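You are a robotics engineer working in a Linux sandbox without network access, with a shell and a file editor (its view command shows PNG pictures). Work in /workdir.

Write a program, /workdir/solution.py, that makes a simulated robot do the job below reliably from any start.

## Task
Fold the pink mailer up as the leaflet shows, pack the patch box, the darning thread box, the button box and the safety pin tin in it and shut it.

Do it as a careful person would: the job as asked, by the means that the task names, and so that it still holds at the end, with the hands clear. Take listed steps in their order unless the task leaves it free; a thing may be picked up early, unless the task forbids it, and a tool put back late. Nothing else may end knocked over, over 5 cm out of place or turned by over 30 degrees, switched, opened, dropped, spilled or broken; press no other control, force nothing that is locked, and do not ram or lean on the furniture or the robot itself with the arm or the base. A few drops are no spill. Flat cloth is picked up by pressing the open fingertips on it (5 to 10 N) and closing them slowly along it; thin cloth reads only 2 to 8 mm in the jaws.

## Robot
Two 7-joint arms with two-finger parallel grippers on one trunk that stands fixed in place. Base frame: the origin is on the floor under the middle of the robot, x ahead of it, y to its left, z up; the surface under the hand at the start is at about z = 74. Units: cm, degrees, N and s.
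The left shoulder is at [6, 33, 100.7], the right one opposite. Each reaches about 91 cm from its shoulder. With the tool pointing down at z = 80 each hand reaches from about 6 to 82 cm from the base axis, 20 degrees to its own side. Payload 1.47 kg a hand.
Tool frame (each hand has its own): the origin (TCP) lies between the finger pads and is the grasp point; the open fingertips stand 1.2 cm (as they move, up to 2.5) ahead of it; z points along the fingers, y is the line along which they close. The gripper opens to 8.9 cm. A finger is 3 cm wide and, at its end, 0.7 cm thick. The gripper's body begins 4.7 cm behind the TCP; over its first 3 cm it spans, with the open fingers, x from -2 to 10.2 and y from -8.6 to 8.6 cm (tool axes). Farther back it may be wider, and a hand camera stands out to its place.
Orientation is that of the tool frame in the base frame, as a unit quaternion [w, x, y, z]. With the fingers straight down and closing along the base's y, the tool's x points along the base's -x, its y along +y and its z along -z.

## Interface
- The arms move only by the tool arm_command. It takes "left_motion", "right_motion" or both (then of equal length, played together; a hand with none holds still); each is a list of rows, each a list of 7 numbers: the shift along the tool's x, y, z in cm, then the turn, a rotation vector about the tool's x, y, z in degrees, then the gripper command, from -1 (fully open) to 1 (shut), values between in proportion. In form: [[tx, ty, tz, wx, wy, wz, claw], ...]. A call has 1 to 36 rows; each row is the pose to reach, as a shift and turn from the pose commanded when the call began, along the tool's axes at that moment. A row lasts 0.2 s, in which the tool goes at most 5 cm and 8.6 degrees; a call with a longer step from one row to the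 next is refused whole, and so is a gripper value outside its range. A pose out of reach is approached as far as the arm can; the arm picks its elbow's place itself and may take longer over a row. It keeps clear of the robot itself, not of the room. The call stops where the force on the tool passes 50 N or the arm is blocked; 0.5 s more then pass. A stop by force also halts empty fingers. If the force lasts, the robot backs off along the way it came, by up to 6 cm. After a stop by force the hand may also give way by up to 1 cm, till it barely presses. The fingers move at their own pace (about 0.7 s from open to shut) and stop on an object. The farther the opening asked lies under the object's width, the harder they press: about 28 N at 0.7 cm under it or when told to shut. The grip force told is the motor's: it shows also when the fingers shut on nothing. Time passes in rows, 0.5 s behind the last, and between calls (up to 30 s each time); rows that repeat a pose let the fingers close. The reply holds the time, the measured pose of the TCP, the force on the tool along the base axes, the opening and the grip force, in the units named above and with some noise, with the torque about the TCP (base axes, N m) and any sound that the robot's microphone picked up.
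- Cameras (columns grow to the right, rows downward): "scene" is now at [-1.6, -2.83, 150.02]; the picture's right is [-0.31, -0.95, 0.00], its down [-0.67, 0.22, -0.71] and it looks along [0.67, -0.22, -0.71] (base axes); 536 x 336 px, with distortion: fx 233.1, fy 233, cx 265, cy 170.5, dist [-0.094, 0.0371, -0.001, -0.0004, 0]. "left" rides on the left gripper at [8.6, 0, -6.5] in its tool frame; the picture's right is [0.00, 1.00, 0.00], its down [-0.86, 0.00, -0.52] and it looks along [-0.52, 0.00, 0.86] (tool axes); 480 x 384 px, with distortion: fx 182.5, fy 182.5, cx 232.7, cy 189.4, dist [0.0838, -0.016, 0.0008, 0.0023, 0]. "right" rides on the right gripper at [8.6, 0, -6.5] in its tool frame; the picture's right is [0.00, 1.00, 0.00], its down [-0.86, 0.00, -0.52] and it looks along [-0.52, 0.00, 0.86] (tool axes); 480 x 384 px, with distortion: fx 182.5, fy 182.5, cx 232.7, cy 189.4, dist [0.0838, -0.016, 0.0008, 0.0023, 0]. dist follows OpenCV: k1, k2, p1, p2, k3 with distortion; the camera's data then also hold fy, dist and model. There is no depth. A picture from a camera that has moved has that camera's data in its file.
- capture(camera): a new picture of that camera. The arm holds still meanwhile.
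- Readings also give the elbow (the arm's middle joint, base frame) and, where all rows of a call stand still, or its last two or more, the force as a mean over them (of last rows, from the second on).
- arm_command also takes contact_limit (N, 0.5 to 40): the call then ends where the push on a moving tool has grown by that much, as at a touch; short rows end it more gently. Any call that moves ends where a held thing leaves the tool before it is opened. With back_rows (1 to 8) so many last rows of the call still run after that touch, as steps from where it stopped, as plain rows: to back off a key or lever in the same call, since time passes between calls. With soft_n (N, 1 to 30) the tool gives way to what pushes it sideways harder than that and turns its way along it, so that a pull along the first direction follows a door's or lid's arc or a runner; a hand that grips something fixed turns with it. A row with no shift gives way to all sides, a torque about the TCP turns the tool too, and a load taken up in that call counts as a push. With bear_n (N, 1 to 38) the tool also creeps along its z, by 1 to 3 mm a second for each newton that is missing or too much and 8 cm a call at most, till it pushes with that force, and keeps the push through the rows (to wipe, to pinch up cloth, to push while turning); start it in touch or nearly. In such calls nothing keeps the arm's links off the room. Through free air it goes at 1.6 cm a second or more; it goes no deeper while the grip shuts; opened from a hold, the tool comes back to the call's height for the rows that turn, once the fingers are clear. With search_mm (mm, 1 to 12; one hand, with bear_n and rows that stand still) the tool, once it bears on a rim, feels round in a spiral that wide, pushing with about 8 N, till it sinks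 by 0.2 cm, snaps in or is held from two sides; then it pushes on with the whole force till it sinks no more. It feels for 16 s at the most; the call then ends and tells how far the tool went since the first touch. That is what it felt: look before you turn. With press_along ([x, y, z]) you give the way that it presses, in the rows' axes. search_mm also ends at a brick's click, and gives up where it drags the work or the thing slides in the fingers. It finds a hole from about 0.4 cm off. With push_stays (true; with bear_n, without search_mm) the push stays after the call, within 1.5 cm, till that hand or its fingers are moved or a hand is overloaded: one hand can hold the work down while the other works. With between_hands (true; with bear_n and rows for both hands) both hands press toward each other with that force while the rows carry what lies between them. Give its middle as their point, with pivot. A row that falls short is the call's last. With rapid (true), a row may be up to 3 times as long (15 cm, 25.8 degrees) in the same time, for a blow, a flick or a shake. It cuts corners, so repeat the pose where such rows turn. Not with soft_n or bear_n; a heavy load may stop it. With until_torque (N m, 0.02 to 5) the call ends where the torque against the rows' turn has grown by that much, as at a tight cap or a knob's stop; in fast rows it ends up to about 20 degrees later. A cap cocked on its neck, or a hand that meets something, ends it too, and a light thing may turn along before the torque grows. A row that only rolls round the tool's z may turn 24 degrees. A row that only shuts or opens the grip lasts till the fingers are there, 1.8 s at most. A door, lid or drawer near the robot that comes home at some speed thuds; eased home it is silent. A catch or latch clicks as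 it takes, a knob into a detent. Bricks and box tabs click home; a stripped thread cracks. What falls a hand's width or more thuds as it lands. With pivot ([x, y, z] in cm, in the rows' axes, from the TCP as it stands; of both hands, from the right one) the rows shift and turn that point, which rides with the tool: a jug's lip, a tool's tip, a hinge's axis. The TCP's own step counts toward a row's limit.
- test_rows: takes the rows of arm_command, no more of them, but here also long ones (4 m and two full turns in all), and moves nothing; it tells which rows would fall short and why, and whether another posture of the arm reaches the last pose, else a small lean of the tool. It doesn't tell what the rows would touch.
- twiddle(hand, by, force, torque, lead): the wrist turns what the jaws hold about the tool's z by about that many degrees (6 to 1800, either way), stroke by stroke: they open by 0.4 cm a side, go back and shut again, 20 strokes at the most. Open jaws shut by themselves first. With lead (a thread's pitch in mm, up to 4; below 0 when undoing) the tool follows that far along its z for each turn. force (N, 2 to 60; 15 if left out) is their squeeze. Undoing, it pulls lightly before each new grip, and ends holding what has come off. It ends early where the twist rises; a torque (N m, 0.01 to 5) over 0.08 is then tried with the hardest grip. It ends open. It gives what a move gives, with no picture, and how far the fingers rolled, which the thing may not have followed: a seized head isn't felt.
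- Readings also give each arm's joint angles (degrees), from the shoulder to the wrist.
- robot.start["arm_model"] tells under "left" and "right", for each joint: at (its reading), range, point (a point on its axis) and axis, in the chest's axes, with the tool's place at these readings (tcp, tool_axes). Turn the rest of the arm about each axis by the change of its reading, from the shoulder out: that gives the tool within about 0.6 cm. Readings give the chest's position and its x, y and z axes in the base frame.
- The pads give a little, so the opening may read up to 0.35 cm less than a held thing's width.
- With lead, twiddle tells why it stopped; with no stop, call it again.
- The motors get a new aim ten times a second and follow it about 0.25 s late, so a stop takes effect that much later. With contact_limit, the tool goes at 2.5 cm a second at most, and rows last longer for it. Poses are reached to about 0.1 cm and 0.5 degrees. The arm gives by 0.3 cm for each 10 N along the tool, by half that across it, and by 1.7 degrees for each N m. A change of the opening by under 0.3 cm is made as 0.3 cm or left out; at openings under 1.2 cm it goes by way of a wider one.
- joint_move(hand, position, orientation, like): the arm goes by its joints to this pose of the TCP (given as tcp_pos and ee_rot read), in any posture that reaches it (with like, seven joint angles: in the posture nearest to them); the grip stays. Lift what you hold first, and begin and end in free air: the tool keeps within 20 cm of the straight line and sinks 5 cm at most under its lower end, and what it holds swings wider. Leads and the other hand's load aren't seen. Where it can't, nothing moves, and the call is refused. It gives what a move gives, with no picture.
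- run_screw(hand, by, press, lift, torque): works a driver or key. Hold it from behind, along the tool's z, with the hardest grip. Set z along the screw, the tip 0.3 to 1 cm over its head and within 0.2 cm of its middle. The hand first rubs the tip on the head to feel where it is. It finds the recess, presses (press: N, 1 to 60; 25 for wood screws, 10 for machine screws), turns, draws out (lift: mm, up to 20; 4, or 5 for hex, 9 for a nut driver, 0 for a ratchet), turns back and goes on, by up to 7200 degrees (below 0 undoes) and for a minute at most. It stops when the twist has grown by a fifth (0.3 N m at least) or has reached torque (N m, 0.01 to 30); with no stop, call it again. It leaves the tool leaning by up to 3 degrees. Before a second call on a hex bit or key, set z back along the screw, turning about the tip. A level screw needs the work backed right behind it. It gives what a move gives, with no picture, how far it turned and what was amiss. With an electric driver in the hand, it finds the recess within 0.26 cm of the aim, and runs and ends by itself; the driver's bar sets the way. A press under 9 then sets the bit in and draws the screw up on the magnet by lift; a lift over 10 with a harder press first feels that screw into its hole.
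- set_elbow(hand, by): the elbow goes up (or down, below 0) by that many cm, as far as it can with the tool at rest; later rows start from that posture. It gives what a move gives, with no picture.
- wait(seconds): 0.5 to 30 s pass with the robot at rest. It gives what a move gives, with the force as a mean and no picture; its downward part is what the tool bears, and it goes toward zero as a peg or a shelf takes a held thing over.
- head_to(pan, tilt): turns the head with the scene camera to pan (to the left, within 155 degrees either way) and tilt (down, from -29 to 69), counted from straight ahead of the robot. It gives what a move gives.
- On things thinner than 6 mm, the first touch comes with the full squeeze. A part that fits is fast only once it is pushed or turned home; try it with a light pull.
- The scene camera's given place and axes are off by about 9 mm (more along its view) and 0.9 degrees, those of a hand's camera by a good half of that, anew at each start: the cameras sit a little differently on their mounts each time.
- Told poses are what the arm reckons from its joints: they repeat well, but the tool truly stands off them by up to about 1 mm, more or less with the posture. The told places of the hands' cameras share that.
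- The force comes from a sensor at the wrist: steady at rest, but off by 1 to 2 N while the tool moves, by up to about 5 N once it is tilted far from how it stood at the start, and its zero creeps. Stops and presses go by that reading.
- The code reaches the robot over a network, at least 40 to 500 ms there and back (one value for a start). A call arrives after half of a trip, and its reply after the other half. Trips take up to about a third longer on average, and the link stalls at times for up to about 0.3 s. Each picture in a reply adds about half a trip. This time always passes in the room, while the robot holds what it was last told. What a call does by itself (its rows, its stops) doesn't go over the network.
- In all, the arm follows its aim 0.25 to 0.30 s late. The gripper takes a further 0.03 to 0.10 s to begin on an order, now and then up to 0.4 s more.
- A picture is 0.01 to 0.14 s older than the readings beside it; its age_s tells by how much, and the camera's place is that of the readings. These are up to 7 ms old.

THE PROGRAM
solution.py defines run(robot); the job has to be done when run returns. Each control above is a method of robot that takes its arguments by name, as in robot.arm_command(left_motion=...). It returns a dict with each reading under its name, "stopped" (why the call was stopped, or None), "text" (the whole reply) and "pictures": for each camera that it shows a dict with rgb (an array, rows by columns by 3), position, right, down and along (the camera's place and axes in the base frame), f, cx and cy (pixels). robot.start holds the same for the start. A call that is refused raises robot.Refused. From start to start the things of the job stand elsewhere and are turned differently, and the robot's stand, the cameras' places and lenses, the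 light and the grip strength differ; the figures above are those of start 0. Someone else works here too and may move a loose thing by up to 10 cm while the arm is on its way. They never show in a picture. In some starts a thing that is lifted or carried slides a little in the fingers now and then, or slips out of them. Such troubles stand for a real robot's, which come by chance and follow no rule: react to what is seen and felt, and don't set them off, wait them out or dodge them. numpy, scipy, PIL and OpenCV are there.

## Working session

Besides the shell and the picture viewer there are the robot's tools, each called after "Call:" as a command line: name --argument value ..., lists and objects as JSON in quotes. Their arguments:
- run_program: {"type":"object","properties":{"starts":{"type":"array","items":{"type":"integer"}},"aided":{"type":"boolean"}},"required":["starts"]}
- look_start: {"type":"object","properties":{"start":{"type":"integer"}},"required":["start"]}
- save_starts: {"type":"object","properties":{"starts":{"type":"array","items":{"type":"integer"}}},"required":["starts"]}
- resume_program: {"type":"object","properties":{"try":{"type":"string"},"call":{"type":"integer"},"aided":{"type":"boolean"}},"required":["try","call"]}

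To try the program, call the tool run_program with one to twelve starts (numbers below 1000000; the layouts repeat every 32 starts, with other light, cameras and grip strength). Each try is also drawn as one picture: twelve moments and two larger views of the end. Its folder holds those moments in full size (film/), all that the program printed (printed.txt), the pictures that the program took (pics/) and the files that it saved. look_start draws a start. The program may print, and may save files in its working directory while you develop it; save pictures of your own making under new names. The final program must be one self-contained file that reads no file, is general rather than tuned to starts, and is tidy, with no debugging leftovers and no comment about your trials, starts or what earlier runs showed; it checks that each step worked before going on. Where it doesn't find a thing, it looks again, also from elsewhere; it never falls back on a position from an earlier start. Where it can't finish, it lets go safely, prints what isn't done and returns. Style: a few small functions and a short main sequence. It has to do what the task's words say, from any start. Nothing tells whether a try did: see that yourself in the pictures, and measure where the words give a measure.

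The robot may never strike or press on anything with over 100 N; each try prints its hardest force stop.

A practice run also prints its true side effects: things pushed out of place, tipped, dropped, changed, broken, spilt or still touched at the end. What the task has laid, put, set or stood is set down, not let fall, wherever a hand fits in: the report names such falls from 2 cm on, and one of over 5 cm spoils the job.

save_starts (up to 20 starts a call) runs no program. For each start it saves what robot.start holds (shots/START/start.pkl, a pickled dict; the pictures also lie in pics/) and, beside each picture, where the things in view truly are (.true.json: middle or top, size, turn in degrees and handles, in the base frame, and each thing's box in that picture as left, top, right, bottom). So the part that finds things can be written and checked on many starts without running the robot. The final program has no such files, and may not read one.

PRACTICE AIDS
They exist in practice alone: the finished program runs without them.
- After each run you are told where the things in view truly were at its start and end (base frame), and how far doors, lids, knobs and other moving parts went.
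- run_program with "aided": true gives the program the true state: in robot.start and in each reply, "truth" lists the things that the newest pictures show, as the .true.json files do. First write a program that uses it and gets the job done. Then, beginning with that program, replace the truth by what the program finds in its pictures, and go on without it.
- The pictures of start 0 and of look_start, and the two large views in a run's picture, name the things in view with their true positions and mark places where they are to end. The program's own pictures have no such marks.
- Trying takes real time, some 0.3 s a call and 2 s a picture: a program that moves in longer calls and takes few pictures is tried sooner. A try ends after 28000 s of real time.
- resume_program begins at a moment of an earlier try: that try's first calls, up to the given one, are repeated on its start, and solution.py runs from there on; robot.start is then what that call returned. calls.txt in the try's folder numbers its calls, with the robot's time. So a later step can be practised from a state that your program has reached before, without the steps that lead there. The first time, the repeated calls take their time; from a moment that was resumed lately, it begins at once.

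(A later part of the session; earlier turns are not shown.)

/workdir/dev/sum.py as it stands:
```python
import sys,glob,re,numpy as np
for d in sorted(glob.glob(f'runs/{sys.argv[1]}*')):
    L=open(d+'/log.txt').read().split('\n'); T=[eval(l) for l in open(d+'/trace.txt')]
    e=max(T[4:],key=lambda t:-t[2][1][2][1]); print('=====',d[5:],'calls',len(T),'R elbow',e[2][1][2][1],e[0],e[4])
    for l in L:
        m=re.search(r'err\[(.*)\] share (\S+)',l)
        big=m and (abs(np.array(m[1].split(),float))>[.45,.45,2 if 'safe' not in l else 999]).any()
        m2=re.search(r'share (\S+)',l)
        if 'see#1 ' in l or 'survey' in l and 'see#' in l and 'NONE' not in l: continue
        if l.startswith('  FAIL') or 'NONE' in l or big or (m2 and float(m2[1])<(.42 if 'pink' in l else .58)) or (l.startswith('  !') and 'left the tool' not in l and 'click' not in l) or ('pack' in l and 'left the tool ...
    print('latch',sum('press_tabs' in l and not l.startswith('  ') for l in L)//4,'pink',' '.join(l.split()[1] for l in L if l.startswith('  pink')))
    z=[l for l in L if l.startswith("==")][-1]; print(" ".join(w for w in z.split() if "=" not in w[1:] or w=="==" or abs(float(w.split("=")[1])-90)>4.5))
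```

Call:
run_program --starts '[64,65,66,67,68,69,72,75,108,106]' --aided true

```text
start 64: the program ran to its end; ended at 960 s after 444 calls; force stops 0; side effects: none; picture: runs/070_start64/film.png
truly, at the start (base frame, cm): pink mailer middle [56.8, -5.0, 74.1], turned -90.0 degrees; patch box middle [69.4, 27.9, 74.8], turned 165.0 degrees; pink mailer inside top [57.2, -5.0, 74.3], turned -90.0 degrees; darning thread box middle [56.3, -39.1, 74.8], turned -70.0 degrees; button box middle [52.5, 28.9, 74.8], turned -16.0 degrees; safety pin tin middle [67.7, -34.7, 74.8], turned -20.0 degrees; pink mailer right inner wall middle [56.8, -26.5, 74.1], turned to 0.0 degrees (shut 90.0, open 0.0); pink mailer right wall top middle [56.8, -22.4, 74.1], turned to 0.0 degrees (shut 90.0, open 0.0); pink mailer right front ear middle [48.0, -16.3, 74.1], turned to -0.0 degrees (shut 90.0, open 0.0); pink mailer right outer wall middle [56.8, -18.2, 74.1], turned to -0.0 degrees (shut 90.0, open 0.0); pink mailer right back ear middle [65.7, -16.3, 74.1], turned to 0.0 degrees (shut 90.0, open 0.0); pink mailer left front ear middle [47.9, 6.3, 74.1], turned to -0.0 degrees (shut 90.0, open 0.0); pink mailer front wall middle [47.8, -5.0, 74.1], turned to -0.0 degrees (shut 90.0, open 0.0); pink mailer left inner wall middle [56.8, 16.5, 74.1], turned to 0.0 degrees (shut 90.0, open 0.0); pink mailer left wall top middle [56.8, 12.4, 74.1], turned to 0.0 degrees (shut 90.0, open 0.0); pink mailer left outer wall middle [56.8, 8.2, 74.1], turned to -0.0 degrees (shut 90.0, open 0.0)
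truly, at the end (base frame, cm): pink mailer right wall top middle [49.4, -13.2, 81.9], turned to 88.2 degrees (shut 90.0, open 0.0); pink mailer left wall top middle [50.4, 4.8, 81.9], turned to 88.0 degrees (shut 90.0, open 0.0); pink mailer right outer wall middle [49.4, -13.5, 78.0], turned to 89.7 degrees (shut 90.0, open 0.0); pink mailer right lid wing middle [49.7, -12.3, 78.8], turned to 91.7 degrees (shut 90.0, open 0.0); pink mailer right inner wall middle [49.4, -12.8, 78.1], turned to 91.3 degrees (shut 90.0, open 0.0); pink mailer left outer wall middle [50.4, 5.1, 78.0], turned to 89.7 degrees (shut 90.0, open 0.0); pink mailer left lid wing middle [50.6, 3.8, 78.8], turned to 93.0 degrees (shut 90.0, open 0.0); pink mailer left inner wall middle [50.3, 4.4, 78.1], turned to 91.5 degrees (shut 90.0, open 0.0); pink mailer lid middle [49.9, -4.2, 81.6], turned to 91.5 degrees (shut 90.0, open 0.0); pink mailer front wall middle [44.7, -3.9, 78.0], turned to 89.3 degrees (shut 90.0, open 0.0); pink mailer tuck flap middle [45.0, -3.9, 77.9], turned to 88.2 degrees (shut 90.0, open 0.0); pink mailer back wall middle [54.9, -4.5, 78.0], turned to 91.0 degrees (shut 90.0, open 0.0)
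truly, parts that move: pink mailer right inner wall turns from 90 (shut) to 0 (open) degrees: 0 at the start, 0 to 109.5 on the way, 91.3 at the end; pink mailer right wall top turns from 90 (shut) to 0 (open) degrees: 0 at the start, -0.9 to 97.8 on the way, 88.2 at the end; pink mailer right front ear turns from 90 (shut) to 0 (open) degrees: -0 at the start, -27.8 to 148.6 on the way, 89.5 at the end; pink mailer right outer wall turns from 90 (shut) to 0 (open) degrees: -0 at the start, -0 to 90.3 on the way, 89.7 at the end; pink mailer right back ear turns from 90 (shut) to 0 (open) degrees: 0 at the start, -70.2 to 145.5 on the way, 89.5 at the end; pink mailer left front ear turns from 90 (shut) to 0 (open) degrees: -0 at the start, -27.8 to 150.3 on the way, 89.5 at the end; pink mailer front wall turns from 90 (shut) to 0 (open) degrees: -0 at the start, -3.6 to 148.7 on the way, 89.3 at the end; pink mailer left inner wall turns from 90 (shut) to 0 (open) degrees: 0 at the start, 0 to 109.7 on the way, 91.5 at the end
Trouble trying to start the back crease: the front edge does not come up.
An item slipped out of the fingers.
Trouble trying to pack the safety pin tin: it is not in the box.
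The mailer is folded, packed and shut.

start 65: the program ran to its end; ended at 905 s after 448 calls; force stops 0; side effects: none; picture: runs/070_start65/film.png
truly, at the start (base frame, cm): pink mailer middle [61.7, -2.0, 74.1], turned 55.0 degrees; patch box middle [62.4, 37.2, 74.8], turned 39.0 degrees; pink mailer inside top [61.4, -1.8, 74.3], turned 55.0 degrees; darning thread box middle [53.3, -32.0, 74.8], turned 96.0 degrees; button box middle [47.2, 38.7, 74.8], turned 143.0 degrees; safety pin tin middle [64.3, -34.0, 74.8], turned -42.0 degrees; pink mailer left inner wall middle [49.3, -19.6, 74.1], turned to 0.0 degrees (shut 90.0, open 0.0); pink mailer left wall top middle [51.7, -16.2, 74.1], turned to 0.0 degrees (shut 90.0, open 0.0); pink mailer left outer wall middle [54.1, -12.8, 74.1], turned to -0.0 degrees (shut 90.0, open 0.0); pink mailer left back ear middle [48.0, -6.2, 74.1], turned to 0.0 degrees (shut 90.0, open 0.0); pink mailer tuck flap middle [40.2, 13.1, 74.1], turned to -0.0 degrees (shut 90.0, open 0.0); pink mailer lid middle [47.1, 8.2, 74.1], turned to -0.0 degrees (shut 90.0, open 0.0); pink mailer right lid wing middle [53.6, 17.2, 74.1], turned to 0.0 degrees (shut 90.0, open 0.0); pink mailer left lid wing middle [40.8, -0.9, 74.1], turned to 0.0 degrees (shut 90.0, open 0.0); pink mailer left front ear middle [62.4, -16.4, 74.1], turned to -0.0 degrees (shut 90.0, open 0.0); pink mailer back wall middle [54.3, 3.2, 74.1], turned to -0.0 degrees (shut 90.0, open 0.0)
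truly, at the end (base frame, cm): pink mailer right wall top middle [45.5, -7.1, 81.9], turned to 88.8 degrees (shut 90.0, open 0.0); pink mailer left wall top middle [45.0, 10.9, 81.9], turned to 87.6 degrees (shut 90.0, open 0.0); pink mailer right outer wall middle [45.5, -7.5, 78.0], turned to 89.7 degrees (shut 90.0, open 0.0); pink mailer right lid wing middle [45.8, -6.2, 78.8], turned to 91.7 degrees (shut 90.0, open 0.0); pink mailer right inner wall middle [45.5, -6.8, 78.1], turned to 90.7 degrees (shut 90.0, open 0.0); pink mailer left outer wall middle [45.0, 11.2, 78.0], turned to 89.7 degrees (shut 90.0, open 0.0); pink mailer left lid wing middle [45.3, 10.0, 78.8], turned to 91.6 degrees (shut 90.0, open 0.0); pink mailer lid middle [45.3, 1.9, 81.6], turned to 91.5 degrees (shut 90.0, open 0.0); pink mailer front wall middle [40.1, 1.7, 78.0], turned to 89.3 degrees (shut 90.0, open 0.0); pink mailer tuck flap middle [40.4, 1.7, 77.9], turned to 88.2 degrees (shut 90.0, open 0.0); pink mailer back wall middle [50.3, 2.0, 78.0], turned to 91.0 degrees (shut 90.0, open 0.0)
truly, parts that move: pink mailer left inner wall turns from 90 (shut) to 0 (open) degrees: 0 at the start, -0.1 to 110.4 on the way, 91.9 at the end; pink mailer left wall top turns from 90 (shut) to 0 (open) degrees: 0 at the start, -0.1 to 94.4 on the way, 87.6 at the end; pink mailer left outer wall turns from 90 (shut) to 0 (open) degrees: -0 at the start, -0.1 to 90.3 on the way, 89.7 at the end; pink mailer left back ear turns from 90 (shut) to 0 (open) degrees: 0 at the start, -67.7 to 147.8 on the way, 89.5 at the end; pink mailer tuck flap turns from 90 (shut) to 0 (open) degrees: -0 at the start, -0 to 127.5 on the way, 88.2 at the end; pink mailer lid turns from 90 (shut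) to 0 (open) degrees: -0 at the start, -1 to 91.5 on the way, 91.5 at the end; pink mailer right lid wing turns from 90 (shut) to 0 (open) degrees: 0 at the start, 0 to 158.7 on the way, 91.7 at the end; pink mailer left lid wing turns from 90 (shut) to 0 (open) degrees: 0 at the start, 0 to 159.4 on the way, 91.6 at the end
The mailer is folded, packed and shut.

start 66: the program ran to its end; ended at 825 s after 384 calls; force stops 0; side effects: none; picture: runs/070_start66/film.png
truly, at the start (base frame, cm): pink mailer middle [46.8, 0.0, 74.1], turned -90.0 degrees; patch box middle [52.3, 34.4, 74.8], turned 44.0 degrees; pink mailer inside top [47.2, 0.0, 74.3], turned -90.0 degrees; darning thread box middle [45.9, -35.9, 74.8], turned -141.0 degrees; button box middle [41.7, 39.8, 74.8], turned 61.0 degrees; safety pin tin middle [55.7, -36.3, 74.8], turned -67.0 degrees; pink mailer right inner wall middle [46.8, -21.5, 74.1], turned to 0.0 degrees (shut 90.0, open 0.0); pink mailer right wall top middle [46.8, -17.4, 74.1], turned to 0.0 degrees (shut 90.0, open 0.0); pink mailer right outer wall middle [46.8, -13.2, 74.1], turned to -0.0 degrees (shut 90.0, open 0.0); pink mailer right front ear middle [38.0, -11.3, 74.1], turned to -0.0 degrees (shut 90.0, open 0.0); pink mailer left inner wall middle [46.8, 21.5, 74.1], turned to 0.0 degrees (shut 90.0, open 0.0); pink mailer left wall top middle [46.8, 17.4, 74.1], turned to 0.0 degrees (shut 90.0, open 0.0); pink mailer left outer wall middle [46.8, 13.2, 74.1], turned to -0.0 degrees (shut 90.0, open 0.0); pink mailer right back ear middle [55.7, -11.3, 74.1], turned to 0.0 degrees (shut 90.0, open 0.0); pink mailer left front ear middle [37.9, 11.3, 74.1], turned to -0.0 degrees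 (shut 90.0, open 0.0); pink mailer front wall middle [37.8, 0.0, 74.1], turned to -0.0 degrees (shut 90.0, open 0.0)
truly, at the end (base frame, cm): pink mailer right wall top middle [46.7, -9.4, 81.9], turned to 88.7 degrees (shut 90.0, open 0.0); pink mailer left wall top middle [47.9, 8.6, 81.9], turned to 89.0 degrees (shut 90.0, open 0.0); pink mailer right outer wall middle [46.7, -9.8, 78.0], turned to 89.7 degrees (shut 90.0, open 0.0); pink mailer right lid wing middle [47.0, -8.7, 78.8], turned to 89.3 degrees (shut 90.0, open 0.0); pink mailer right inner wall middle [46.7, -9.1, 78.1], turned to 90.8 degrees (shut 90.0, open 0.0); pink mailer left outer wall middle [47.9, 8.9, 78.0], turned to 89.7 degrees (shut 90.0, open 0.0); pink mailer left lid wing middle [48.1, 7.7, 78.8], turned to 91.0 degrees (shut 90.0, open 0.0); pink mailer left inner wall middle [47.9, 8.2, 78.1], turned to 90.5 degrees (shut 90.0, open 0.0); pink mailer lid middle [47.3, -0.4, 81.6], turned to 91.4 degrees (shut 90.0, open 0.0); pink mailer front wall middle [42.1, -0.1, 78.0], turned to 89.3 degrees (shut 90.0, open 0.0); pink mailer tuck flap middle [42.4, -0.1, 77.9], turned to 88.3 degrees (shut 90.0, open 0.0); pink mailer back wall middle [52.4, -0.8, 78.0], turned to 91.0 degrees (shut 90.0, open 0.0)
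truly, parts that move: pink mailer right inner wall turns from 90 (shut) to 0 (open) degrees: 0 at the start, 0 to 110.2 on the way, 90.8 at the end; pink mailer right wall top turns from 90 (shut) to 0 (open) degrees: 0 at the start, -0.9 to 97.9 on the way, 88.7 at the end; pink mailer right outer wall turns from 90 (shut) to 0 (open) degrees: -0 at the start, -0 to 90.3 on the way, 89.7 at the end; pink mailer right front ear turns from 90 (shut) to 0 (open) degrees: -0 at the start, -27 to 147.6 on the way, 89.5 at the end; pink mailer left inner wall turns from 90 (shut) to 0 (open) degrees: 0 at the start, 0 to 108.3 on the way, 90.5 at the end; pink mailer left wall top turns from 90 (shut) to 0 (open) degrees: 0 at the start, 0 to 97.5 on the way, 89 at the end; pink mailer left outer wall turns from 90 (shut) to 0 (open) degrees: -0 at the start, -0 to 90.3 on the way, 89.7 at the end; pink mailer right back ear turns from 90 (shut) to 0 (open) degrees: 0 at the start, -70 to 147.9 on the way, 89.5 at the end
The mailer is folded, packed and shut.

start 67: the program ran to its end; ended at 847 s after 433 calls; force stops 0; side effects: none; picture: runs/070_start67/film.png
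truly, at the start (base frame, cm): pink mailer middle [53.9, -9.6, 74.1], turned -84.0 degrees; patch box middle [63.3, 21.2, 74.8], turned -162.0 degrees; pink mailer inside top [54.3, -9.6, 74.3], turned -84.0 degrees; darning thread box middle [49.1, -47.8, 74.8], turned -81.0 degrees; button box middle [49.4, 24.4, 74.8], turned -76.0 degrees; safety pin tin middle [61.0, -50.2, 74.8], turned -165.0 degrees; pink mailer right front ear middle [46.3, -21.8, 74.1], turned to -0.0 degrees (shut 90.0, open 0.0); pink mailer right wall top middle [55.7, -26.9, 74.1], turned to 0.0 degrees (shut 90.0, open 0.0); pink mailer right inner wall middle [56.2, -31.0, 74.1], turned to 0.0 degrees (shut 90.0, open 0.0); pink mailer right outer wall middle [55.3, -22.7, 74.1], turned to -0.0 degrees (shut 90.0, open 0.0); pink mailer front wall middle [45.0, -10.6, 74.1], turned to 0.0 degrees (shut 90.0, open 0.0); pink mailer right back ear middle [63.9, -19.9, 74.1], turned to 0.0 degrees (shut 90.0, open 0.0); pink mailer left front ear middle [43.9, 0.7, 74.1], turned to -0.0 degrees (shut 90.0, open 0.0); pink mailer back wall middle [62.9, -8.7, 74.1], turned to -0.0 degrees (shut 90.0, open 0.0); pink mailer left wall top middle [52.0, 7.7, 74.1], turned to 0.0 degrees (shut 90.0, open 0.0); pink mailer left outer wall middle [52.5, 3.5, 74.1], turned to -0.0 degrees (shut 90.0, open 0.0)
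truly, at the end (base frame, cm): button box middle [43.9, -8.1, 77.5], turned -11.0 degrees; pink mailer right wall top middle [47.6, -21.4, 81.9], turned to 87.8 degrees (shut 90.0, open 0.0); pink mailer left wall top middle [51.0, -3.7, 81.9], turned to 87.7 degrees (shut 90.0, open 0.0); pink mailer right outer wall middle [47.5, -21.8, 78.0], turned to 89.7 degrees (shut 90.0, open 0.0); pink mailer right lid wing middle [48.0, -20.6, 78.8], turned to 90.7 degrees (shut 90.0, open 0.0); pink mailer left outer wall middle [51.0, -3.4, 78.0], turned to 89.7 degrees (shut 90.0, open 0.0); pink mailer left lid wing middle [51.1, -4.5, 78.8], turned to 89.4 degrees (shut 90.0, open 0.0); pink mailer right inner wall middle [47.7, -21.1, 78.1], turned to 91.7 degrees (shut 90.0, open 0.0); pink mailer left inner wall middle [50.9, -4.1, 78.1], turned to 91.8 degrees (shut 90.0, open 0.0); pink mailer lid middle [49.3, -12.6, 81.6], turned to 91.5 degrees (shut 90.0, open 0.0); pink mailer front wall middle [44.2, -11.6, 78.0], turned to 89.3 degrees (shut 90.0, open 0.0); pink mailer tuck flap middle [44.5, -11.7, 77.9], turned to 88.2 degrees (shut 90.0, open 0.0); pink mailer back wall middle [54.3, -13.5, 78.0], turned to 91.0 degrees (shut 90.0, open 0.0)
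truly, parts that move: pink mailer right front ear turns from 90 (shut) to 0 (open) degrees: -0 at the start, -26.7 to 148.3 on the way, 89.5 at the end; pink mailer right wall top turns from 90 (shut) to 0 (open) degrees: 0 at the start, -0.9 to 97.9 on the way, 87.8 at the end; pink mailer right inner wall turns from 90 (shut) to 0 (open) degrees: 0 at the start, 0 to 109.5 on the way, 91.7 at the end; pink mailer right outer wall turns from 90 (shut) to 0 (open) degrees: -0 at the start, -0 to 90.3 on the way, 89.7 at the end; pink mailer front wall turns from 90 (shut) to 0 (open) degrees: 0 at the start, 0 to 147.9 on the way, 89.3 at the end; pink mailer right back ear turns from 90 (shut) to 0 (open) degrees: 0 at the start, -69 to 143.2 on the way, 89.5 at the end; pink mailer left front ear turns from 90 (shut) to 0 (open) degrees: -0 at the start, -26.7 to 149.7 on the way, 89.5 at the end; pink mailer back wall turns from 90 (shut) to 0 (open) degrees: -0 at the start, -0 to 160 on the way, 91 at the end
An item slipped out of the fingers.
Trouble trying to pack the patch box: it is not in the box.
An item slipped out of the fingers.
Trouble trying to fold the right wing: the hand does not bear on the rim.
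The mailer is folded, packed and shut.

start 68: the program ran to its end; ended at 939 s after 409 calls; force stops 0; side effects: none; picture: runs/070_start68/film.png
truly, at the start (base frame, cm): pink mailer middle [51.7, 6.6, 74.1], turned -80.0 degrees; patch box middle [62.3, 30.4, 74.8], turned -113.0 degrees; pink mailer inside top [52.1, 6.7, 74.3], turned -80.0 degrees; darning thread box middle [47.5, -36.4, 74.8], turned -23.0 degrees; button box middle [49.6, 39.9, 74.8], turned -171.0 degrees; safety pin tin middle [63.5, -31.8, 74.8], turned 85.0 degrees; pink mailer left front ear middle [41.1, 16.2, 74.1], turned to -0.0 degrees (shut 90.0, open 0.0); pink mailer left outer wall middle [49.5, 19.6, 74.1], turned to -0.0 degrees (shut 90.0, open 0.0); pink mailer left wall top middle [48.8, 23.8, 74.1], turned to 0.0 degrees (shut 90.0, open 0.0); pink mailer front wall middle [42.9, 5.1, 74.1], turned to -0.0 degrees (shut 90.0, open 0.0); pink mailer left inner wall middle [48.1, 27.8, 74.1], turned to 0.0 degrees (shut 90.0, open 0.0); pink mailer left back ear middle [58.5, 19.2, 74.1], turned to 0.0 degrees (shut 90.0, open 0.0); pink mailer back wall middle [60.6, 8.1, 74.1], turned to -0.0 degrees (shut 90.0, open 0.0); pink mailer right front ear middle [44.9, -6.0, 74.1], turned to -0.0 degrees (shut 90.0, open 0.0); pink mailer left lid wing middle [67.3, 20.5, 74.1], turned to 0.0 degrees (shut 90.0, open 0.0); pink mailer right outer wall middle [54.0, -6.4, 74.1], turned to -0.0 degrees (shut 90.0, open 0.0)
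truly, at the end (base frame, cm): pink mailer right wall top middle [45.9, -11.8, 81.9], turned to 89.6 degrees (shut 90.0, open 0.0); pink mailer left wall top middle [45.8, 6.3, 81.9], turned to 88.9 degrees (shut 90.0, open 0.0); pink mailer right outer wall middle [45.9, -12.1, 78.0], turned to 89.7 degrees (shut 90.0, open 0.0); pink mailer right lid wing middle [46.1, -10.9, 78.8], turned to 90.8 degrees (shut 90.0, open 0.0); pink mailer left outer wall middle [45.8, 6.6, 78.0], turned to 89.7 degrees (shut 90.0, open 0.0); pink mailer left lid wing middle [46.0, 5.3, 78.8], turned to 92.4 degrees (shut 90.0, open 0.0); pink mailer right inner wall middle [45.9, -11.4, 78.1], turned to 89.9 degrees (shut 90.0, open 0.0); pink mailer left inner wall middle [45.8, 5.9, 78.1], turned to 90.5 degrees (shut 90.0, open 0.0); pink mailer lid middle [45.8, -2.8, 81.6], turned to 91.4 degrees (shut 90.0, open 0.0); pink mailer front wall middle [40.6, -2.8, 78.0], turned to 89.3 degrees (shut 90.0, open 0.0); pink mailer tuck flap middle [40.9, -2.8, 77.9], turned to 88.3 degrees (shut 90.0, open 0.0); pink mailer back wall middle [50.9, -2.7, 78.0], turned to 91.0 degrees (shut 90.0, open 0.0)
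truly, parts that move: pink mailer left front ear turns from 90 (shut) to 0 (open) degrees: -0 at the start, -26.2 to 151.1 on the way, 89.5 at the end; pink mailer left outer wall turns from 90 (shut) to 0 (open) degrees: -0 at the start, -0 to 90.3 on the way, 89.7 at the end; pink mailer left wall top turns from 90 (shut) to 0 (open) degrees: 0 at the start, 0 to 96.7 on the way, 88.9 at the end; pink mailer front wall turns from 90 (shut) to 0 (open) degrees: -0 at the start, -0.1 to 147.7 on the way, 89.3 at the end; pink mailer left inner wall turns from 90 (shut) to 0 (open) degrees: 0 at the start, 0 to 109.7 on the way, 90.5 at the end; pink mailer left back ear turns from 90 (shut) to 0 (open) degrees: 0 at the start, -69.7 to 145.2 on the way, 89.5 at the end; pink mailer back wall turns from 90 (shut) to 0 (open) degrees: -0 at the start, -0 to 160.1 on the way, 91 at the end; pink mailer right front ear turns from 90 (shut) to 0 (open) degrees: -0 at the start, -26.2 to 147.6 on the way, 89.5 at the end
The mailer is folded, packed and shut.

start 69: the program ran to its end; ended at 820 s after 397 calls; force stops 0; side effects: none; picture: runs/070_start69/film.png
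truly, at the start (base frame, cm): pink mailer middle [46.8, -1.0, 74.1], turned -95.0 degrees; patch box middle [59.3, 31.0, 74.8], turned 140.0 degrees; pink mailer inside top [47.2, -1.1, 74.3], turned -95.0 degrees; darning thread box middle [43.5, -33.8, 74.8], turned -55.0 degrees; button box middle [47.7, 31.1, 74.8], turned 89.0 degrees; safety pin tin middle [54.9, -31.3, 74.8], turned -40.0 degrees; pink mailer left wall top middle [48.2, 16.3, 74.1], turned to 0.0 degrees (shut 90.0, open 0.0); pink mailer left outer wall middle [47.9, 12.1, 74.1], turned to -0.0 degrees (shut 90.0, open 0.0); pink mailer left front ear middle [38.9, 10.9, 74.1], turned to -0.0 degrees (shut 90.0, open 0.0); pink mailer left inner wall middle [48.6, 20.4, 74.1], turned to 0.0 degrees (shut 90.0, open 0.0); pink mailer left back ear middle [56.5, 9.5, 74.1], turned to 0.0 degrees (shut 90.0, open 0.0); pink mailer front wall middle [37.9, -0.3, 74.1], turned to -0.0 degrees (shut 90.0, open 0.0); pink mailer right outer wall middle [45.7, -14.2, 74.1], turned to -0.0 degrees (shut 90.0, open 0.0); pink mailer right wall top middle [45.4, -18.4, 74.1], turned to 0.0 degrees (shut 90.0, open 0.0); pink mailer right inner wall middle [45.0, -22.4, 74.1], turned to 0.0 degrees (shut 90.0, open 0.0); pink mailer right front ear middle [37.0, -11.5, 74.1], turned to -0.0 degrees (shut 90.0, open 0.0)
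truly, at the end (base frame, cm): pink mailer right wall top middle [45.2, -10.6, 81.9], turned to 87.8 degrees (shut 90.0, open 0.0); pink mailer left wall top middle [45.6, 7.5, 81.9], turned to 87.3 degrees (shut 90.0, open 0.0); pink mailer right outer wall middle [45.2, -10.9, 78.0], turned to 89.7 degrees (shut 90.0, open 0.0); pink mailer right lid wing middle [45.5, -9.7, 78.8], turned to 92.1 degrees (shut 90.0, open 0.0); pink mailer right inner wall middle [45.2, -10.2, 78.1], turned to 91.7 degrees (shut 90.0, open 0.0); pink mailer left outer wall middle [45.6, 7.8, 78.0], turned to 89.7 degrees (shut 90.0, open 0.0); pink mailer left lid wing middle [45.9, 6.6, 78.8], turned to 90.8 degrees (shut 90.0, open 0.0); pink mailer left inner wall middle [45.6, 7.1, 78.1], turned to 92.1 degrees (shut 90.0, open 0.0); pink mailer lid middle [45.4, -1.6, 81.6], turned to 91.5 degrees (shut 90.0, open 0.0); pink mailer front wall middle [40.2, -1.5, 78.0], turned to 89.3 degrees (shut 90.0, open 0.0); pink mailer tuck flap middle [40.5, -1.5, 77.9], turned to 88.2 degrees (shut 90.0, open 0.0); pink mailer back wall middle [50.5, -1.7, 78.0], turned to 91.0 degrees (shut 90.0, open 0.0)
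truly, parts that move: pink mailer left wall top turns from 90 (shut) to 0 (open) degrees: 0 at the start, 0 to 98.3 on the way, 87.3 at the end; pink mailer left outer wall turns from 90 (shut) to 0 (open) degrees: -0 at the start, -0 to 90.3 on the way, 89.7 at the end; pink mailer left front ear turns from 90 (shut) to 0 (open) degrees: -0 at the start, -27.2 to 149.7 on the way, 89.5 at the end; pink mailer left inner wall turns from 90 (shut) to 0 (open) degrees: 0 at the start, 0 to 109.8 on the way, 92.1 at the end; pink mailer left back ear turns from 90 (shut) to 0 (open) degrees: 0 at the start, -68.6 to 147.4 on the way, 89.5 at the end; pink mailer front wall turns from 90 (shut) to 0 (open) degrees: -0 at the start, -0 to 148 on the way, 89.3 at the end; pink mailer right outer wall turns from 90 (shut) to 0 (open) degrees: -0 at the start, -0 to 90.3 on the way, 89.7 at the end; pink mailer right wall top turns from 90 (shut) to 0 (open) degrees: 0 at the start, -0.9 to 97.8 on the way, 87.8 at the end
The mailer is folded, packed and shut.

start 72: the program ran to its end; ended at 979 s after 417 calls; force stops 0; side effects: none; picture: runs/070_start72/film.png
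truly, at the start (base frame, cm): pink mailer middle [52.8, -9.2, 74.1], turned -67.0 degrees; patch box middle [62.5, 29.8, 74.8], turned 28.0 degrees; pink mailer inside top [53.1, -9.0, 74.3], turned -67.0 degrees; darning thread box middle [46.7, -41.0, 74.8], turned 103.0 degrees; button box middle [46.0, 34.3, 74.8], turned 72.0 degrees; safety pin tin middle [61.1, -39.0, 74.8], turned -25.0 degrees; pink mailer left inner wall middle [44.4, 10.6, 74.1], turned to 0.0 degrees (shut 90.0, open 0.0); pink mailer left wall top middle [46.0, 6.9, 74.1], turned to 0.0 degrees (shut 90.0, open 0.0); pink mailer right front ear middle [49.0, -23.0, 74.1], turned to -0.0 degrees (shut 90.0, open 0.0); pink mailer front wall middle [44.5, -12.7, 74.1], turned to 0.0 degrees (shut 90.0, open 0.0); pink mailer left outer wall middle [47.6, 3.0, 74.1], turned to -0.0 degrees (shut 90.0, open 0.0); pink mailer left back ear middle [56.5, 4.7, 74.1], turned to 0.0 degrees (shut 90.0, open 0.0); pink mailer right outer wall middle [57.9, -21.3, 74.1], turned to -0.0 degrees (shut 90.0, open 0.0); pink mailer left front ear middle [40.2, -2.2, 74.1], turned to -0.0 degrees (shut 90.0, open 0.0); pink mailer right wall top middle [59.6, -25.2, 74.1], turned to 0.0 degrees (shut 90.0, open 0.0); pink mailer right inner wall middle [61.2, -28.9, 74.1], turned to 0.0 degrees (shut 90.0, open 0.0)
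truly, at the end (base frame, cm): pink mailer right wall top middle [45.5, -12.0, 81.9], turned to 88.9 degrees (shut 90.0, open 0.0); pink mailer left wall top middle [46.1, 6.0, 81.9], turned to 87.5 degrees (shut 90.0, open 0.0); pink mailer right outer wall middle [45.5, -12.4, 78.0], turned to 89.7 degrees (shut 90.0, open 0.0); pink mailer right lid wing middle [45.9, -11.1, 78.8], turned to 92.5 degrees (shut 90.0, open 0.0); pink mailer right inner wall middle [45.6, -11.7, 78.1], turned to 90.5 degrees (shut 90.0, open 0.0); pink mailer left outer wall middle [46.1, 6.3, 78.0], turned to 89.7 degrees (shut 90.0, open 0.0); pink mailer left lid wing middle [46.3, 5.0, 78.8], turned to 93.9 degrees (shut 90.0, open 0.0); pink mailer left inner wall middle [46.1, 5.6, 78.1], turned to 92.0 degrees (shut 90.0, open 0.0); pink mailer lid middle [45.8, -3.0, 81.6], turned to 91.5 degrees (shut 90.0, open 0.0); pink mailer front wall middle [40.6, -2.9, 78.0], turned to 89.3 degrees (shut 90.0, open 0.0); pink mailer tuck flap middle [40.9, -2.9, 77.9], turned to 88.2 degrees (shut 90.0, open 0.0); pink mailer back wall middle [50.9, -3.2, 78.0], turned to 91.0 degrees (shut 90.0, open 0.0)
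truly, parts that move: pink mailer left inner wall turns from 90 (shut) to 0 (open) degrees: 0 at the start, -0.1 to 110.4 on the way, 92 at the end; pink mailer left wall top turns from 90 (shut) to 0 (open) degrees: 0 at the start, 0 to 95.3 on the way, 87.5 at the end; pink mailer right front ear turns from 90 (shut) to 0 (open) degrees: -0 at the start, -27.5 to 149 on the way, 89.5 at the end; pink mailer front wall turns from 90 (shut) to 0 (open) degrees: 0 at the start, -0.3 to 148.1 on the way, 89.3 at the end; pink mailer left outer wall turns from 90 (shut) to 0 (open) degrees: -0 at the start, -0 to 90.3 on the way, 89.7 at the end; pink mailer left back ear turns from 90 (shut) to 0 (open) degrees: 0 at the start, -69.8 to 147.2 on the way, 89.5 at the end; pink mailer right outer wall turns from 90 (shut) to 0 (open) degrees: -0 at the start, -0 to 90.3 on the way, 89.7 at the end; pink mailer left front ear turns from 90 (shut) to 0 (open) degrees: -0 at the start, -27.5 to 149.8 on the way, 89.5 at the end
An item slipped out of the fingers.
Trouble trying to pack the patch box: it is not in the box.
The mailer is folded, packed and shut.

start 75: the program ran to its end; ended at 801 s after 393 calls; force stops 0; side effects: none; picture: runs/070_start75/film.png
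truly, at the start (base frame, cm): pink mailer middle [51.9, -3.1, 74.1], turned -94.0 degrees; patch box middle [59.3, 35.9, 74.8], turned 36.0 degrees; pink mailer inside top [52.3, -3.1, 74.3], turned -94.0 degrees; darning thread box middle [51.4, -37.2, 74.8], turned 140.0 degrees; button box middle [48.5, 31.4, 74.8], turned 149.0 degrees; safety pin tin middle [63.1, -39.1, 74.8], turned -49.0 degrees; pink mailer left front ear middle [43.9, 8.8, 74.1], turned to -0.0 degrees (shut 90.0, open 0.0); pink mailer right front ear middle [42.2, -13.7, 74.1], turned to -0.0 degrees (shut 90.0, open 0.0); pink mailer left outer wall middle [52.8, 10.1, 74.1], turned to -0.0 degrees (shut 90.0, open 0.0); pink mailer left wall top middle [53.1, 14.3, 74.1], turned to 0.0 degrees (shut 90.0, open 0.0); pink mailer right wall top middle [50.6, -20.4, 74.1], turned to 0.0 degrees (shut 90.0, open 0.0); pink mailer right outer wall middle [50.9, -16.2, 74.1], turned to -0.0 degrees (shut 90.0, open 0.0); pink mailer left inner wall middle [53.4, 18.4, 74.1], turned to 0.0 degrees (shut 90.0, open 0.0); pink mailer right inner wall middle [50.3, -24.5, 74.1], turned to 0.0 degrees (shut 90.0, open 0.0); pink mailer front wall middle [42.9, -2.4, 74.1], turned to -0.0 degrees (shut 90.0, open 0.0); pink mailer left back ear middle [61.5, 7.6, 74.1], turned to 0.0 degrees (shut 90.0, open 0.0)
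truly, at the end (base frame, cm): pink mailer right wall top middle [46.1, -12.0, 81.9], turned to 88.4 degrees (shut 90.0, open 0.0); pink mailer left wall top middle [47.0, 6.0, 81.9], turned to 85.3 degrees (shut 90.0, open 0.0); pink mailer right outer wall middle [46.1, -12.3, 78.0], turned to 89.7 degrees (shut 90.0, open 0.0); pink mailer right lid wing middle [46.4, -11.1, 78.8], turned to 92.3 degrees (shut 90.0, open 0.0); pink mailer right inner wall middle [46.1, -11.6, 78.1], turned to 91.1 degrees (shut 90.0, open 0.0); pink mailer left outer wall middle [47.1, 6.3, 78.0], turned to 89.7 degrees (shut 90.0, open 0.0); pink mailer left lid wing middle [47.3, 5.0, 78.8], turned to 92.9 degrees (shut 90.0, open 0.0); pink mailer left inner wall middle [47.0, 5.6, 78.1], turned to 94.1 degrees (shut 90.0, open 0.0); pink mailer lid middle [46.6, -3.0, 81.6], turned to 91.5 degrees (shut 90.0, open 0.0); pink mailer front wall middle [41.4, -2.7, 78.0], turned to 89.3 degrees (shut 90.0, open 0.0); pink mailer tuck flap middle [41.7, -2.7, 77.9], turned to 88.2 degrees (shut 90.0, open 0.0); pink mailer back wall middle [51.6, -3.3, 78.0], turned to 91.0 degrees (shut 90.0, open 0.0)
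truly, parts that move: pink mailer left front ear turns from 90 (shut) to 0 (open) degrees: -0 at the start, -23.7 to 149.1 on the way, 89.5 at the end; pink mailer right front ear turns from 90 (shut) to 0 (open) degrees: -0 at the start, -23.7 to 147 on the way, 89.5 at the end; pink mailer left outer wall turns from 90 (shut) to 0 (open) degrees: -0 at the start, -0 to 90.3 on the way, 89.7 at the end; pink mailer left wall top turns from 90 (shut) to 0 (open) degrees: 0 at the start, 0 to 94.2 on the way, 85.3 at the end; pink mailer right wall top turns from 90 (shut) to 0 (open) degrees: 0 at the start, -0.9 to 97.8 on the way, 88.4 at the end; pink mailer right outer wall turns from 90 (shut) to 0 (open) degrees: -0 at the start, -0 to 90.3 on the way, 89.7 at the end; pink mailer left inner wall turns from 90 (shut) to 0 (open) degrees: 0 at the start, 0 to 109.7 on the way, 94.1 at the end; pink mailer right inner wall turns from 90 (shut) to 0 (open) degrees: 0 at the start, 0 to 110.1 on the way, 91.1 at the end
The mailer is folded, packed and shut.

start 108: the program ran to its end; ended at 977 s after 477 calls; force stops 0; side effects: none; picture: runs/070_start108/film.png
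truly, at the start (base frame, cm): pink mailer middle [70.4, -1.2, 74.1], turned 93.0 degrees; patch box middle [67.2, 38.4, 74.8], turned -88.0 degrees; pink mailer inside top [70.0, -1.3, 74.3], turned 93.0 degrees; darning thread box middle [52.9, -35.5, 74.8], turned -124.0 degrees; button box middle [54.8, 32.5, 74.8], turned -89.0 degrees; safety pin tin middle [67.4, -32.1, 74.8], turned -156.0 degrees; pink mailer left lid wing middle [53.3, -13.3, 74.1], turned to 0.0 degrees (shut 90.0, open 0.0); pink mailer left back ear middle [62.2, -13.0, 74.1], turned to 0.0 degrees (shut 90.0, open 0.0); pink mailer left inner wall middle [71.6, -22.7, 74.1], turned to 0.0 degrees (shut 90.0, open 0.0); pink mailer left wall top middle [71.4, -18.6, 74.1], turned to 0.0 degrees (shut 90.0, open 0.0); pink mailer tuck flap middle [44.1, -2.8, 74.1], turned to -0.0 degrees (shut 90.0, open 0.0); pink mailer lid middle [52.5, -2.3, 74.1], turned to -0.0 degrees (shut 90.0, open 0.0); pink mailer left outer wall middle [71.1, -14.4, 74.1], turned to -0.0 degrees (shut 90.0, open 0.0); pink mailer right lid wing middle [52.0, 8.7, 74.1], turned to 0.0 degrees (shut 90.0, open 0.0); pink mailer back wall middle [61.4, -1.8, 74.1], turned to -0.0 degrees (shut 90.0, open 0.0); pink mailer right back ear middle [60.9, 9.5, 74.1], turned to 0.0 degrees (shut 90.0, open 0.0)
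truly, at the end (base frame, cm): pink mailer right wall top middle [49.5, -10.2, 81.9], turned to 87.1 degrees (shut 90.0, open 0.0); pink mailer left wall top middle [49.2, 7.8, 81.9], turned to 87.4 degrees (shut 90.0, open 0.0); pink mailer right outer wall middle [49.5, -10.6, 78.0], turned to 89.7 degrees (shut 90.0, open 0.0); pink mailer right lid wing middle [49.8, -9.3, 78.8], turned to 91.5 degrees (shut 90.0, open 0.0); pink mailer right inner wall middle [49.5, -9.9, 78.1], turned to 92.4 degrees (shut 90.0, open 0.0); pink mailer left outer wall middle [49.2, 8.1, 78.0], turned to 89.7 degrees (shut 90.0, open 0.0); pink mailer left lid wing middle [49.5, 6.9, 78.8], turned to 92.2 degrees (shut 90.0, open 0.0); pink mailer left inner wall middle [49.2, 7.4, 78.1], turned to 92.1 degrees (shut 90.0, open 0.0); pink mailer lid middle [49.4, -1.2, 81.6], turned to 91.5 degrees (shut 90.0, open 0.0); pink mailer front wall middle [44.1, -1.3, 78.0], turned to 89.3 degrees (shut 90.0, open 0.0); pink mailer tuck flap middle [44.4, -1.3, 77.9], turned to 88.2 degrees (shut 90.0, open 0.0); pink mailer back wall middle [54.4, -1.1, 78.0], turned to 91.0 degrees (shut 90.0, open 0.0)
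truly, parts that move: pink mailer left lid wing turns from 90 (shut) to 0 (open) degrees: 0 at the start, 0 to 159.2 on the way, 92.2 at the end; pink mailer left back ear turns from 90 (shut) to 0 (open) degrees: 0 at the start, -69.8 to 144 on the way, 89.5 at the end; pink mailer left inner wall turns from 90 (shut) to 0 (open) degrees: 0 at the start, 0 to 110 on the way, 92.1 at the end; pink mailer left wall top turns from 90 (shut) to 0 (open) degrees: 0 at the start, 0 to 96.3 on the way, 87.4 at the end; pink mailer tuck flap turns from 90 (shut) to 0 (open) degrees: -0 at the start, -0.2 to 125.2 on the way, 88.2 at the end; pink mailer lid turns from 90 (shut) to 0 (open) degrees: -0 at the start, -0.7 to 91.5 on the way, 91.5 at the end; pink mailer left outer wall turns from 90 (shut) to 0 (open) degrees: -0 at the start, -0 to 90.3 on the way, 89.7 at the end; pink mailer right lid wing turns from 90 (shut) to 0 (open) degrees: 0 at the start, 0 to 159.1 on the way, 91.5 at the end
The mailer is folded, packed and shut.

start 106: the program ran to its end; ended at 990 s after 442 calls; force stops 0; side effects: none; picture: runs/070_start106/film.png
truly, at the start (base frame, cm): pink mailer middle [63.2, -5.9, 74.1], turned 21.0 degrees; patch box middle [69.2, 37.5, 74.8], turned 140.0 degrees; pink mailer inside top [63.0, -5.5, 74.3], turned 21.0 degrees; darning thread box middle [51.2, -31.4, 74.8], turned -28.0 degrees; button box middle [58.6, 36.3, 74.8], turned -165.0 degrees; safety pin tin middle [64.1, -32.3, 74.8], turned -32.0 degrees; pink mailer tuck flap middle [53.8, 18.7, 74.1], turned to -0.0 degrees (shut 90.0, open 0.0); pink mailer lid middle [56.8, 10.8, 74.1], turned to -0.0 degrees (shut 90.0, open 0.0); pink mailer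 left lid wing middle [46.6, 6.8, 74.1], turned to 0.0 degrees (shut 90.0, open 0.0); pink mailer right lid wing middle [67.2, 14.6, 74.1], turned to 0.0 degrees (shut 90.0, open 0.0); pink mailer left inner wall middle [43.1, -13.5, 74.1], turned to 0.0 degrees (shut 90.0, open 0.0); pink mailer left wall top middle [46.9, -12.0, 74.1], turned to 0.0 degrees (shut 90.0, open 0.0); pink mailer back wall middle [60.0, 2.6, 74.1], turned to -0.0 degrees (shut 90.0, open 0.0); pink mailer left outer wall middle [50.8, -10.5, 74.1], turned to -0.0 degrees (shut 90.0, open 0.0); pink mailer left front ear middle [55.8, -18.1, 74.1], turned to -0.0 degrees (shut 90.0, open 0.0); pink mailer left back ear middle [49.5, -1.6, 74.1], turned to 0.0 degrees (shut 90.0, open 0.0)
truly, at the end (base frame, cm): pink mailer right wall top middle [50.9, -6.3, 81.9], turned to 87.9 degrees (shut 90.0, open 0.0); pink mailer left wall top middle [50.4, 11.7, 81.9], turned to 89.2 degrees (shut 90.0, open 0.0); pink mailer right outer wall middle [50.9, -6.6, 78.0], turned to 89.7 degrees (shut 90.0, open 0.0); pink mailer right lid wing middle [51.2, -5.4, 78.8], turned to 92.2 degrees (shut 90.0, open 0.0); pink mailer left outer wall middle [50.3, 12.1, 78.0], turned to 89.7 degrees (shut 90.0, open 0.0); pink mailer left lid wing middle [50.7, 10.8, 78.8], turned to 92.6 degrees (shut 90.0, open 0.0); pink mailer lid middle [50.7, 2.7, 81.6], turned to 91.5 degrees (shut 90.0, open 0.0); pink mailer front wall middle [45.4, 2.5, 78.0], turned to 89.3 degrees (shut 90.0, open 0.0); pink mailer tuck flap middle [45.8, 2.6, 77.9], turned to 88.2 degrees (shut 90.0, open 0.0); pink mailer back wall middle [55.7, 2.9, 78.0], turned to 91.0 degrees (shut 90.0, open 0.0)
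truly, parts that move: pink mailer tuck flap turns from 90 (shut) to 0 (open) degrees: -0 at the start, -0.2 to 128.3 on the way, 88.2 at the end; pink mailer lid turns from 90 (shut) to 0 (open) degrees: -0 at the start, -0.8 to 91.5 on the way, 91.5 at the end; pink mailer left lid wing turns from 90 (shut) to 0 (open) degrees: 0 at the start, 0 to 161.1 on the way, 92.6 at the end; pink mailer right lid wing turns from 90 (shut) to 0 (open) degrees: 0 at the start, 0 to 159 on the way, 92.2 at the end; pink mailer left inner wall turns from 90 (shut) to 0 (open) degrees: 0 at the start, -0.1 to 110.1 on the way, 90.3 at the end; pink mailer left wall top turns from 90 (shut) to 0 (open) degrees: 0 at the start, 0 to 97.5 on the way, 89.2 at the end; pink mailer back wall turns from 90 (shut) to 0 (open) degrees: -0 at the start, -0 to 160.2 on the way, 91 at the end; pink mailer left outer wall turns from 90 (shut) to 0 (open) degrees: -0 at the start, -0 to 90.3 on the way, 89.7 at the end
The mailer is folded, packed and shut.
```

```bash
cd /workdir && python3 dev/sum.py 070; awk '/pack the button box \|/,/fold the left wing \|/' runs/070_start67/log.txt | cut -c1-220
```

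```text
===== 070_start106 calls 442 R elbow -36.01 21 survey<lay_square
latch 2 pink 1.00 0.00 0.00 0.00 0.00 0.00 0.00 0.00 0.00 0.00 0.00 0.00
== 442 shut the lid True
===== 070_start108 calls 477 R elbow -39.02 230 fold_ear<fold_ears
latch 2 pink 1.00 0.00 0.00 0.00 0.00 0.00 0.00 0.00 0.00 0.00 0.00 0.00
== 477 shut the lid True
===== 070_start64 calls 444 R elbow -37.42 239 park<locate
  !335 carry<pack heard: thud | stopped in row 4 (right hand): the held thing left the tool
  FAIL#340 it is not in the box
latch 2 pink 1.00 0.00 0.00 0.00 0.00 0.00 0.00 0.00 0.00 0.00 0.00 0.00
== 444 shut the lid True
===== 070_start65 calls 448 R elbow -36.2 162 park<locate
latch 2 pink 1.00 0.00 0.00 0.00 0.00 0.00 0.00 0.00 0.00 0.00 0.00 0.00
== 448 shut the lid True
===== 070_start66 calls 384 R elbow -36.0 120 pinch_front<fold_ears
  see#238 darn [ 49.3 -28.2  45.5] err[ 0.26 -0.06 -0.55] share 0.52 pick_up<pack
latch 2 pink 1.00 0.00 0.00 0.00 0.00 0.00 0.00 0.00 0.00 0.00 0.00 0.00
== 384 shut the lid True
===== 070_start67 calls 433 R elbow -37.9 316 park<locate
  !237 carry<pack stopped in row 19 (left hand): the held thing left the tool
  FAIL#242 it is not in the box
  !313 carry<pack stopped in row 9 (left hand): the held thing left the tool
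  FAIL#367 the hand does not bear on the rim
latch 2 pink 1.00 0.00 0.00 0.00 0.00 0.00 0.00 0.00 0.00 0.00 0.00 0.00
== 433 shut the lid True
===== 070_start68 calls 409 R elbow -36.31 331 park<locate
latch 2 pink 1.00 0.00 0.00 0.00 0.00 0.00 0.00 0.00 0.00 0.00 0.00 0.00
== 409 shut the lid True
===== 070_start69 calls 397 R elbow -36.27 144 park<locate
latch 2 pink 1.00 0.00 0.00 0.00 0.00 0.00 0.00 0.00 0.00 0.00 0.00 0.00
== 397 shut the lid True
===== 070_start72 calls 417 R elbow -37.39 21 survey<lay_square
  !230 carry<pack stopped in row 22 (left hand): the held thing left the tool
  FAIL#235 it is not in the box
latch 2 pink 1.00 0.00 0.00 0.00 0.00 0.00 0.00 0.00 0.00 0.00 0.00 0.00
== 417 shut the lid True
===== 070_start75 calls 393 R elbow -36.79 151 park<locate
  see#65 pink [46.3 -3.2 -1.9] err[ 0.14 -0.07  0.09] share 0.34 locate<look
latch 2 pink 1.00 0.00 0.00 0.00 0.00 0.00 0.00 0.00 0.00 0.00 0.00 0.00
== 393 shut the lid True LWt=85
>> 296 pack the button box | frame=[47.05, -12.47, -2.93] mounts=[[0.03, 0.06, -0.44, 0.17, 0.53, 0.28], [0.19, 0.03, 0.12, -0.12, 0.49, -0.18]]
  see#298 pink [ 47.1 -12.5  -2.9] err[ 0.06 -0.16  0.08] share 1.00 locate<look
#299 find_item<pack L[ 8.1 30.  22. ] F[ 0.7  0.7 -0.2] 
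  see#300 butt [ 49.6  24.2 104.8] err[ 0.16 -0.2   0.85] share 0.76 find_item<pack
#301 park<find_item JM 
#302 lower<pick_up L[ 0.8 36.7 14. ] F[0.5 0.7 0. ] 
  see#303 butt [ 49.5  24.3 104.2] err[ 0.13 -0.12  0.25] share 0.79 pick_up<pack
#304 lower<pick_up L[ 0.6 36.9  8. ] F[ 0.7  0.6 -0.1] 
  see#305 butt [ 49.5  24.2 104.6] err[ 0.15 -0.21  0.6 ] share 0.81 pick_up<pack
#306 lower<pick_up L[ 0.6 36.7  3.5] F[0.7 0.7 0.2] 
  see#307 butt [ 49.5  24.1 104. ] err[ 0.06 -0.3   0.  ] share 0.63 pick_up<pack
#308 lower<pick_up L[ 0.6 36.6  2.6] F[0.6 0.7 0.2] 
#309 lower<pick_up L[ 0.5 36.7  0.6] F[0.7 0.7 0.1] 
#310 pick_up<pack L[ 0.6 36.6  0.5] F[0.4 0.7 0.2] w4.40  held[ 0.3 -0.   0.4] yaw-0 tilt0 t604.6
#311 carry<pack L[ 0.5 36.6 10.5] F[ 0.8  0.6 -0.2] w4.40  held[ 0.3 -0.   0.4] yaw-0 tilt1 t606.2
#312 carry<pack L[-3.1 22.  11. ] F[ 0.8  0.5 -0.4] w4.40  held[0.3 0.1 0.3] yaw-1 tilt9 t608.6
#313 carry<pack L[-3.1  5.  11. ] F[0.7 0.5 0.2] 
  !313 carry<pack stopped in row 9 (left hand): the held thing left the tool
#314 carry<pack L[-3.  5. 11.] F[0.7 0.4 0.1] 
#315 pack L[-8. 20. 16.] F[0.6 0.2 0.1] 
#316 park<locate JM 
  see#318 pink [ 47.1 -12.5  -2.9] err[ 0.06 -0.17  0.09] share 0.98 locate<look
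== 318 pack the button box True LWt=89 LbE=90 LfE=90 LiW=90 LoW=90 RWt=90 RbE=90 RfE=90 RiW=90 RoW=90 bW=89 fW=90
>> 318 pack the safety pin tin | frame=[47.06, -12.47, -2.91] mounts=[[0.03, 0.06, -0.44, 0.17, 0.53, 0.28], [0.19, 0.03, 0.12, -0.12, 0.49, -0.18]]
  see#320 pink [ 47.1 -12.5  -2.9] err[ 0.05 -0.17  0.05] share 0.98 locate<look
#321 find_item<pack R[  8. -30.  22.] F[ 0.4 -0.3 -0.6] 
  see#322 safe [ 61.1 -50.3  77.4] err[ 0.08 -0.08  0.  ] share 0.68 find_item<pack
#323 park<find_item JM 
#324 lower<pick_up R[ 16.1 -37.   14. ] F[-0.7 -0.  -0.9] 
  see#325 safe [ 61.1 -50.2  78.2] err[ 0.13 -0.05  0.  ] share 0.85 pick_up<pack
#326 lower<pick_up R[ 16. -37.   8.] F[-0.2 -0.2 -1.2] 
  see#327 safe [ 61.1 -50.2 104. ] err[0.13 0.03 0.  ] share 0.86 pick_up<pack
#328 lower<pick_up R[ 16.  -37.    3.5] F[-0.   0.3 -0.7] 
  see#329 safe [ 61.2 -50.1 102.5] err[0.18 0.11 0.  ] share 0.75 pick_up<pack
#330 lower<pick_up R[ 16.1 -36.8   2.6] F[-0.3  0.1 -0.8] 
#331 lower<pick_up R[ 16.1 -36.8   0.5] F[-0.4  0.2 -0.9] 
#332 pick_up<pack R[ 16.  -36.9   0.6] F[-0.2 -0.3 -0.8] w4.76  held[ 0.1 -0.   0.3] yaw-76 tilt0 t636.3
#333 carry<pack R[ 16.1 -36.9  10.5] F[-0.1 -0.  -1.5] w4.76  held[ 0.2 -0.1  0.4] yaw-76 tilt0 t637.9
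#334 carry<pack R[ -3.1 -22.1  11. ] F[-0.4 -0.5 -0.2] w4.76  held[ 0.1 -0.1  0.3] yaw-75 tilt9 t640.7
#335 carry<pack R[-3.1 -5.  11. ] F[-0.6 -0.1 -0.5] w4.76  held[ 0.1 -0.   0.3] yaw-75 tilt0 t643.1
#336 carry<pack R[ 0.4 -0.  10.5] F[-0.7 -0.6 -0.4] w4.76  held[ 0.1 -0.1  0.3] yaw-75 tilt0 t644.5
#337 set_down<pack R[ 0.4 -0.   6.8] F[-0.6 -0.5 -0.2] w4.72  held[ 0.1 -0.1  0.1] yaw-78 tilt0 t646.9
#338 set_down<pack R[0.4 0.  4.3] F[-0.6 -0.6  0.6] w4.72  held[ 0.1 -0.   0.1] yaw-78 tilt0 t649.7
#339 open<set_down R[0.4 0.  4.6] F[-0.7 -0.6  0.1] 
#340 rise<set_down R[ 0.4  0.  11.5] F[-0.5 -0.1  0.1] 
#341 pack R[ -8. -20.  16.] F[-0.5 -0.3 -0.3] 
#342 park<locate JM 
  see#344 pink [ 47.1 -12.5  -3. ] err[ 0.06 -0.17  0.05] share 0.98 locate<look
== 344 pack the safety pin tin True LWt=89 LbE=90 LfE=90 LiW=90 LoW=90 RWt=90 RbE=90 RfE=90 RiW=90 RoW=90 bW=89 fW=90
>> 344 fold the left wing | frame=[47.06, -12.47, -2.95] mounts=[[0.03, 0.06, -0.44, 0.17, 0.53, 0.28], [0.19, 0.03, 0.12, -0.12, 0.49, -0.18]]
```

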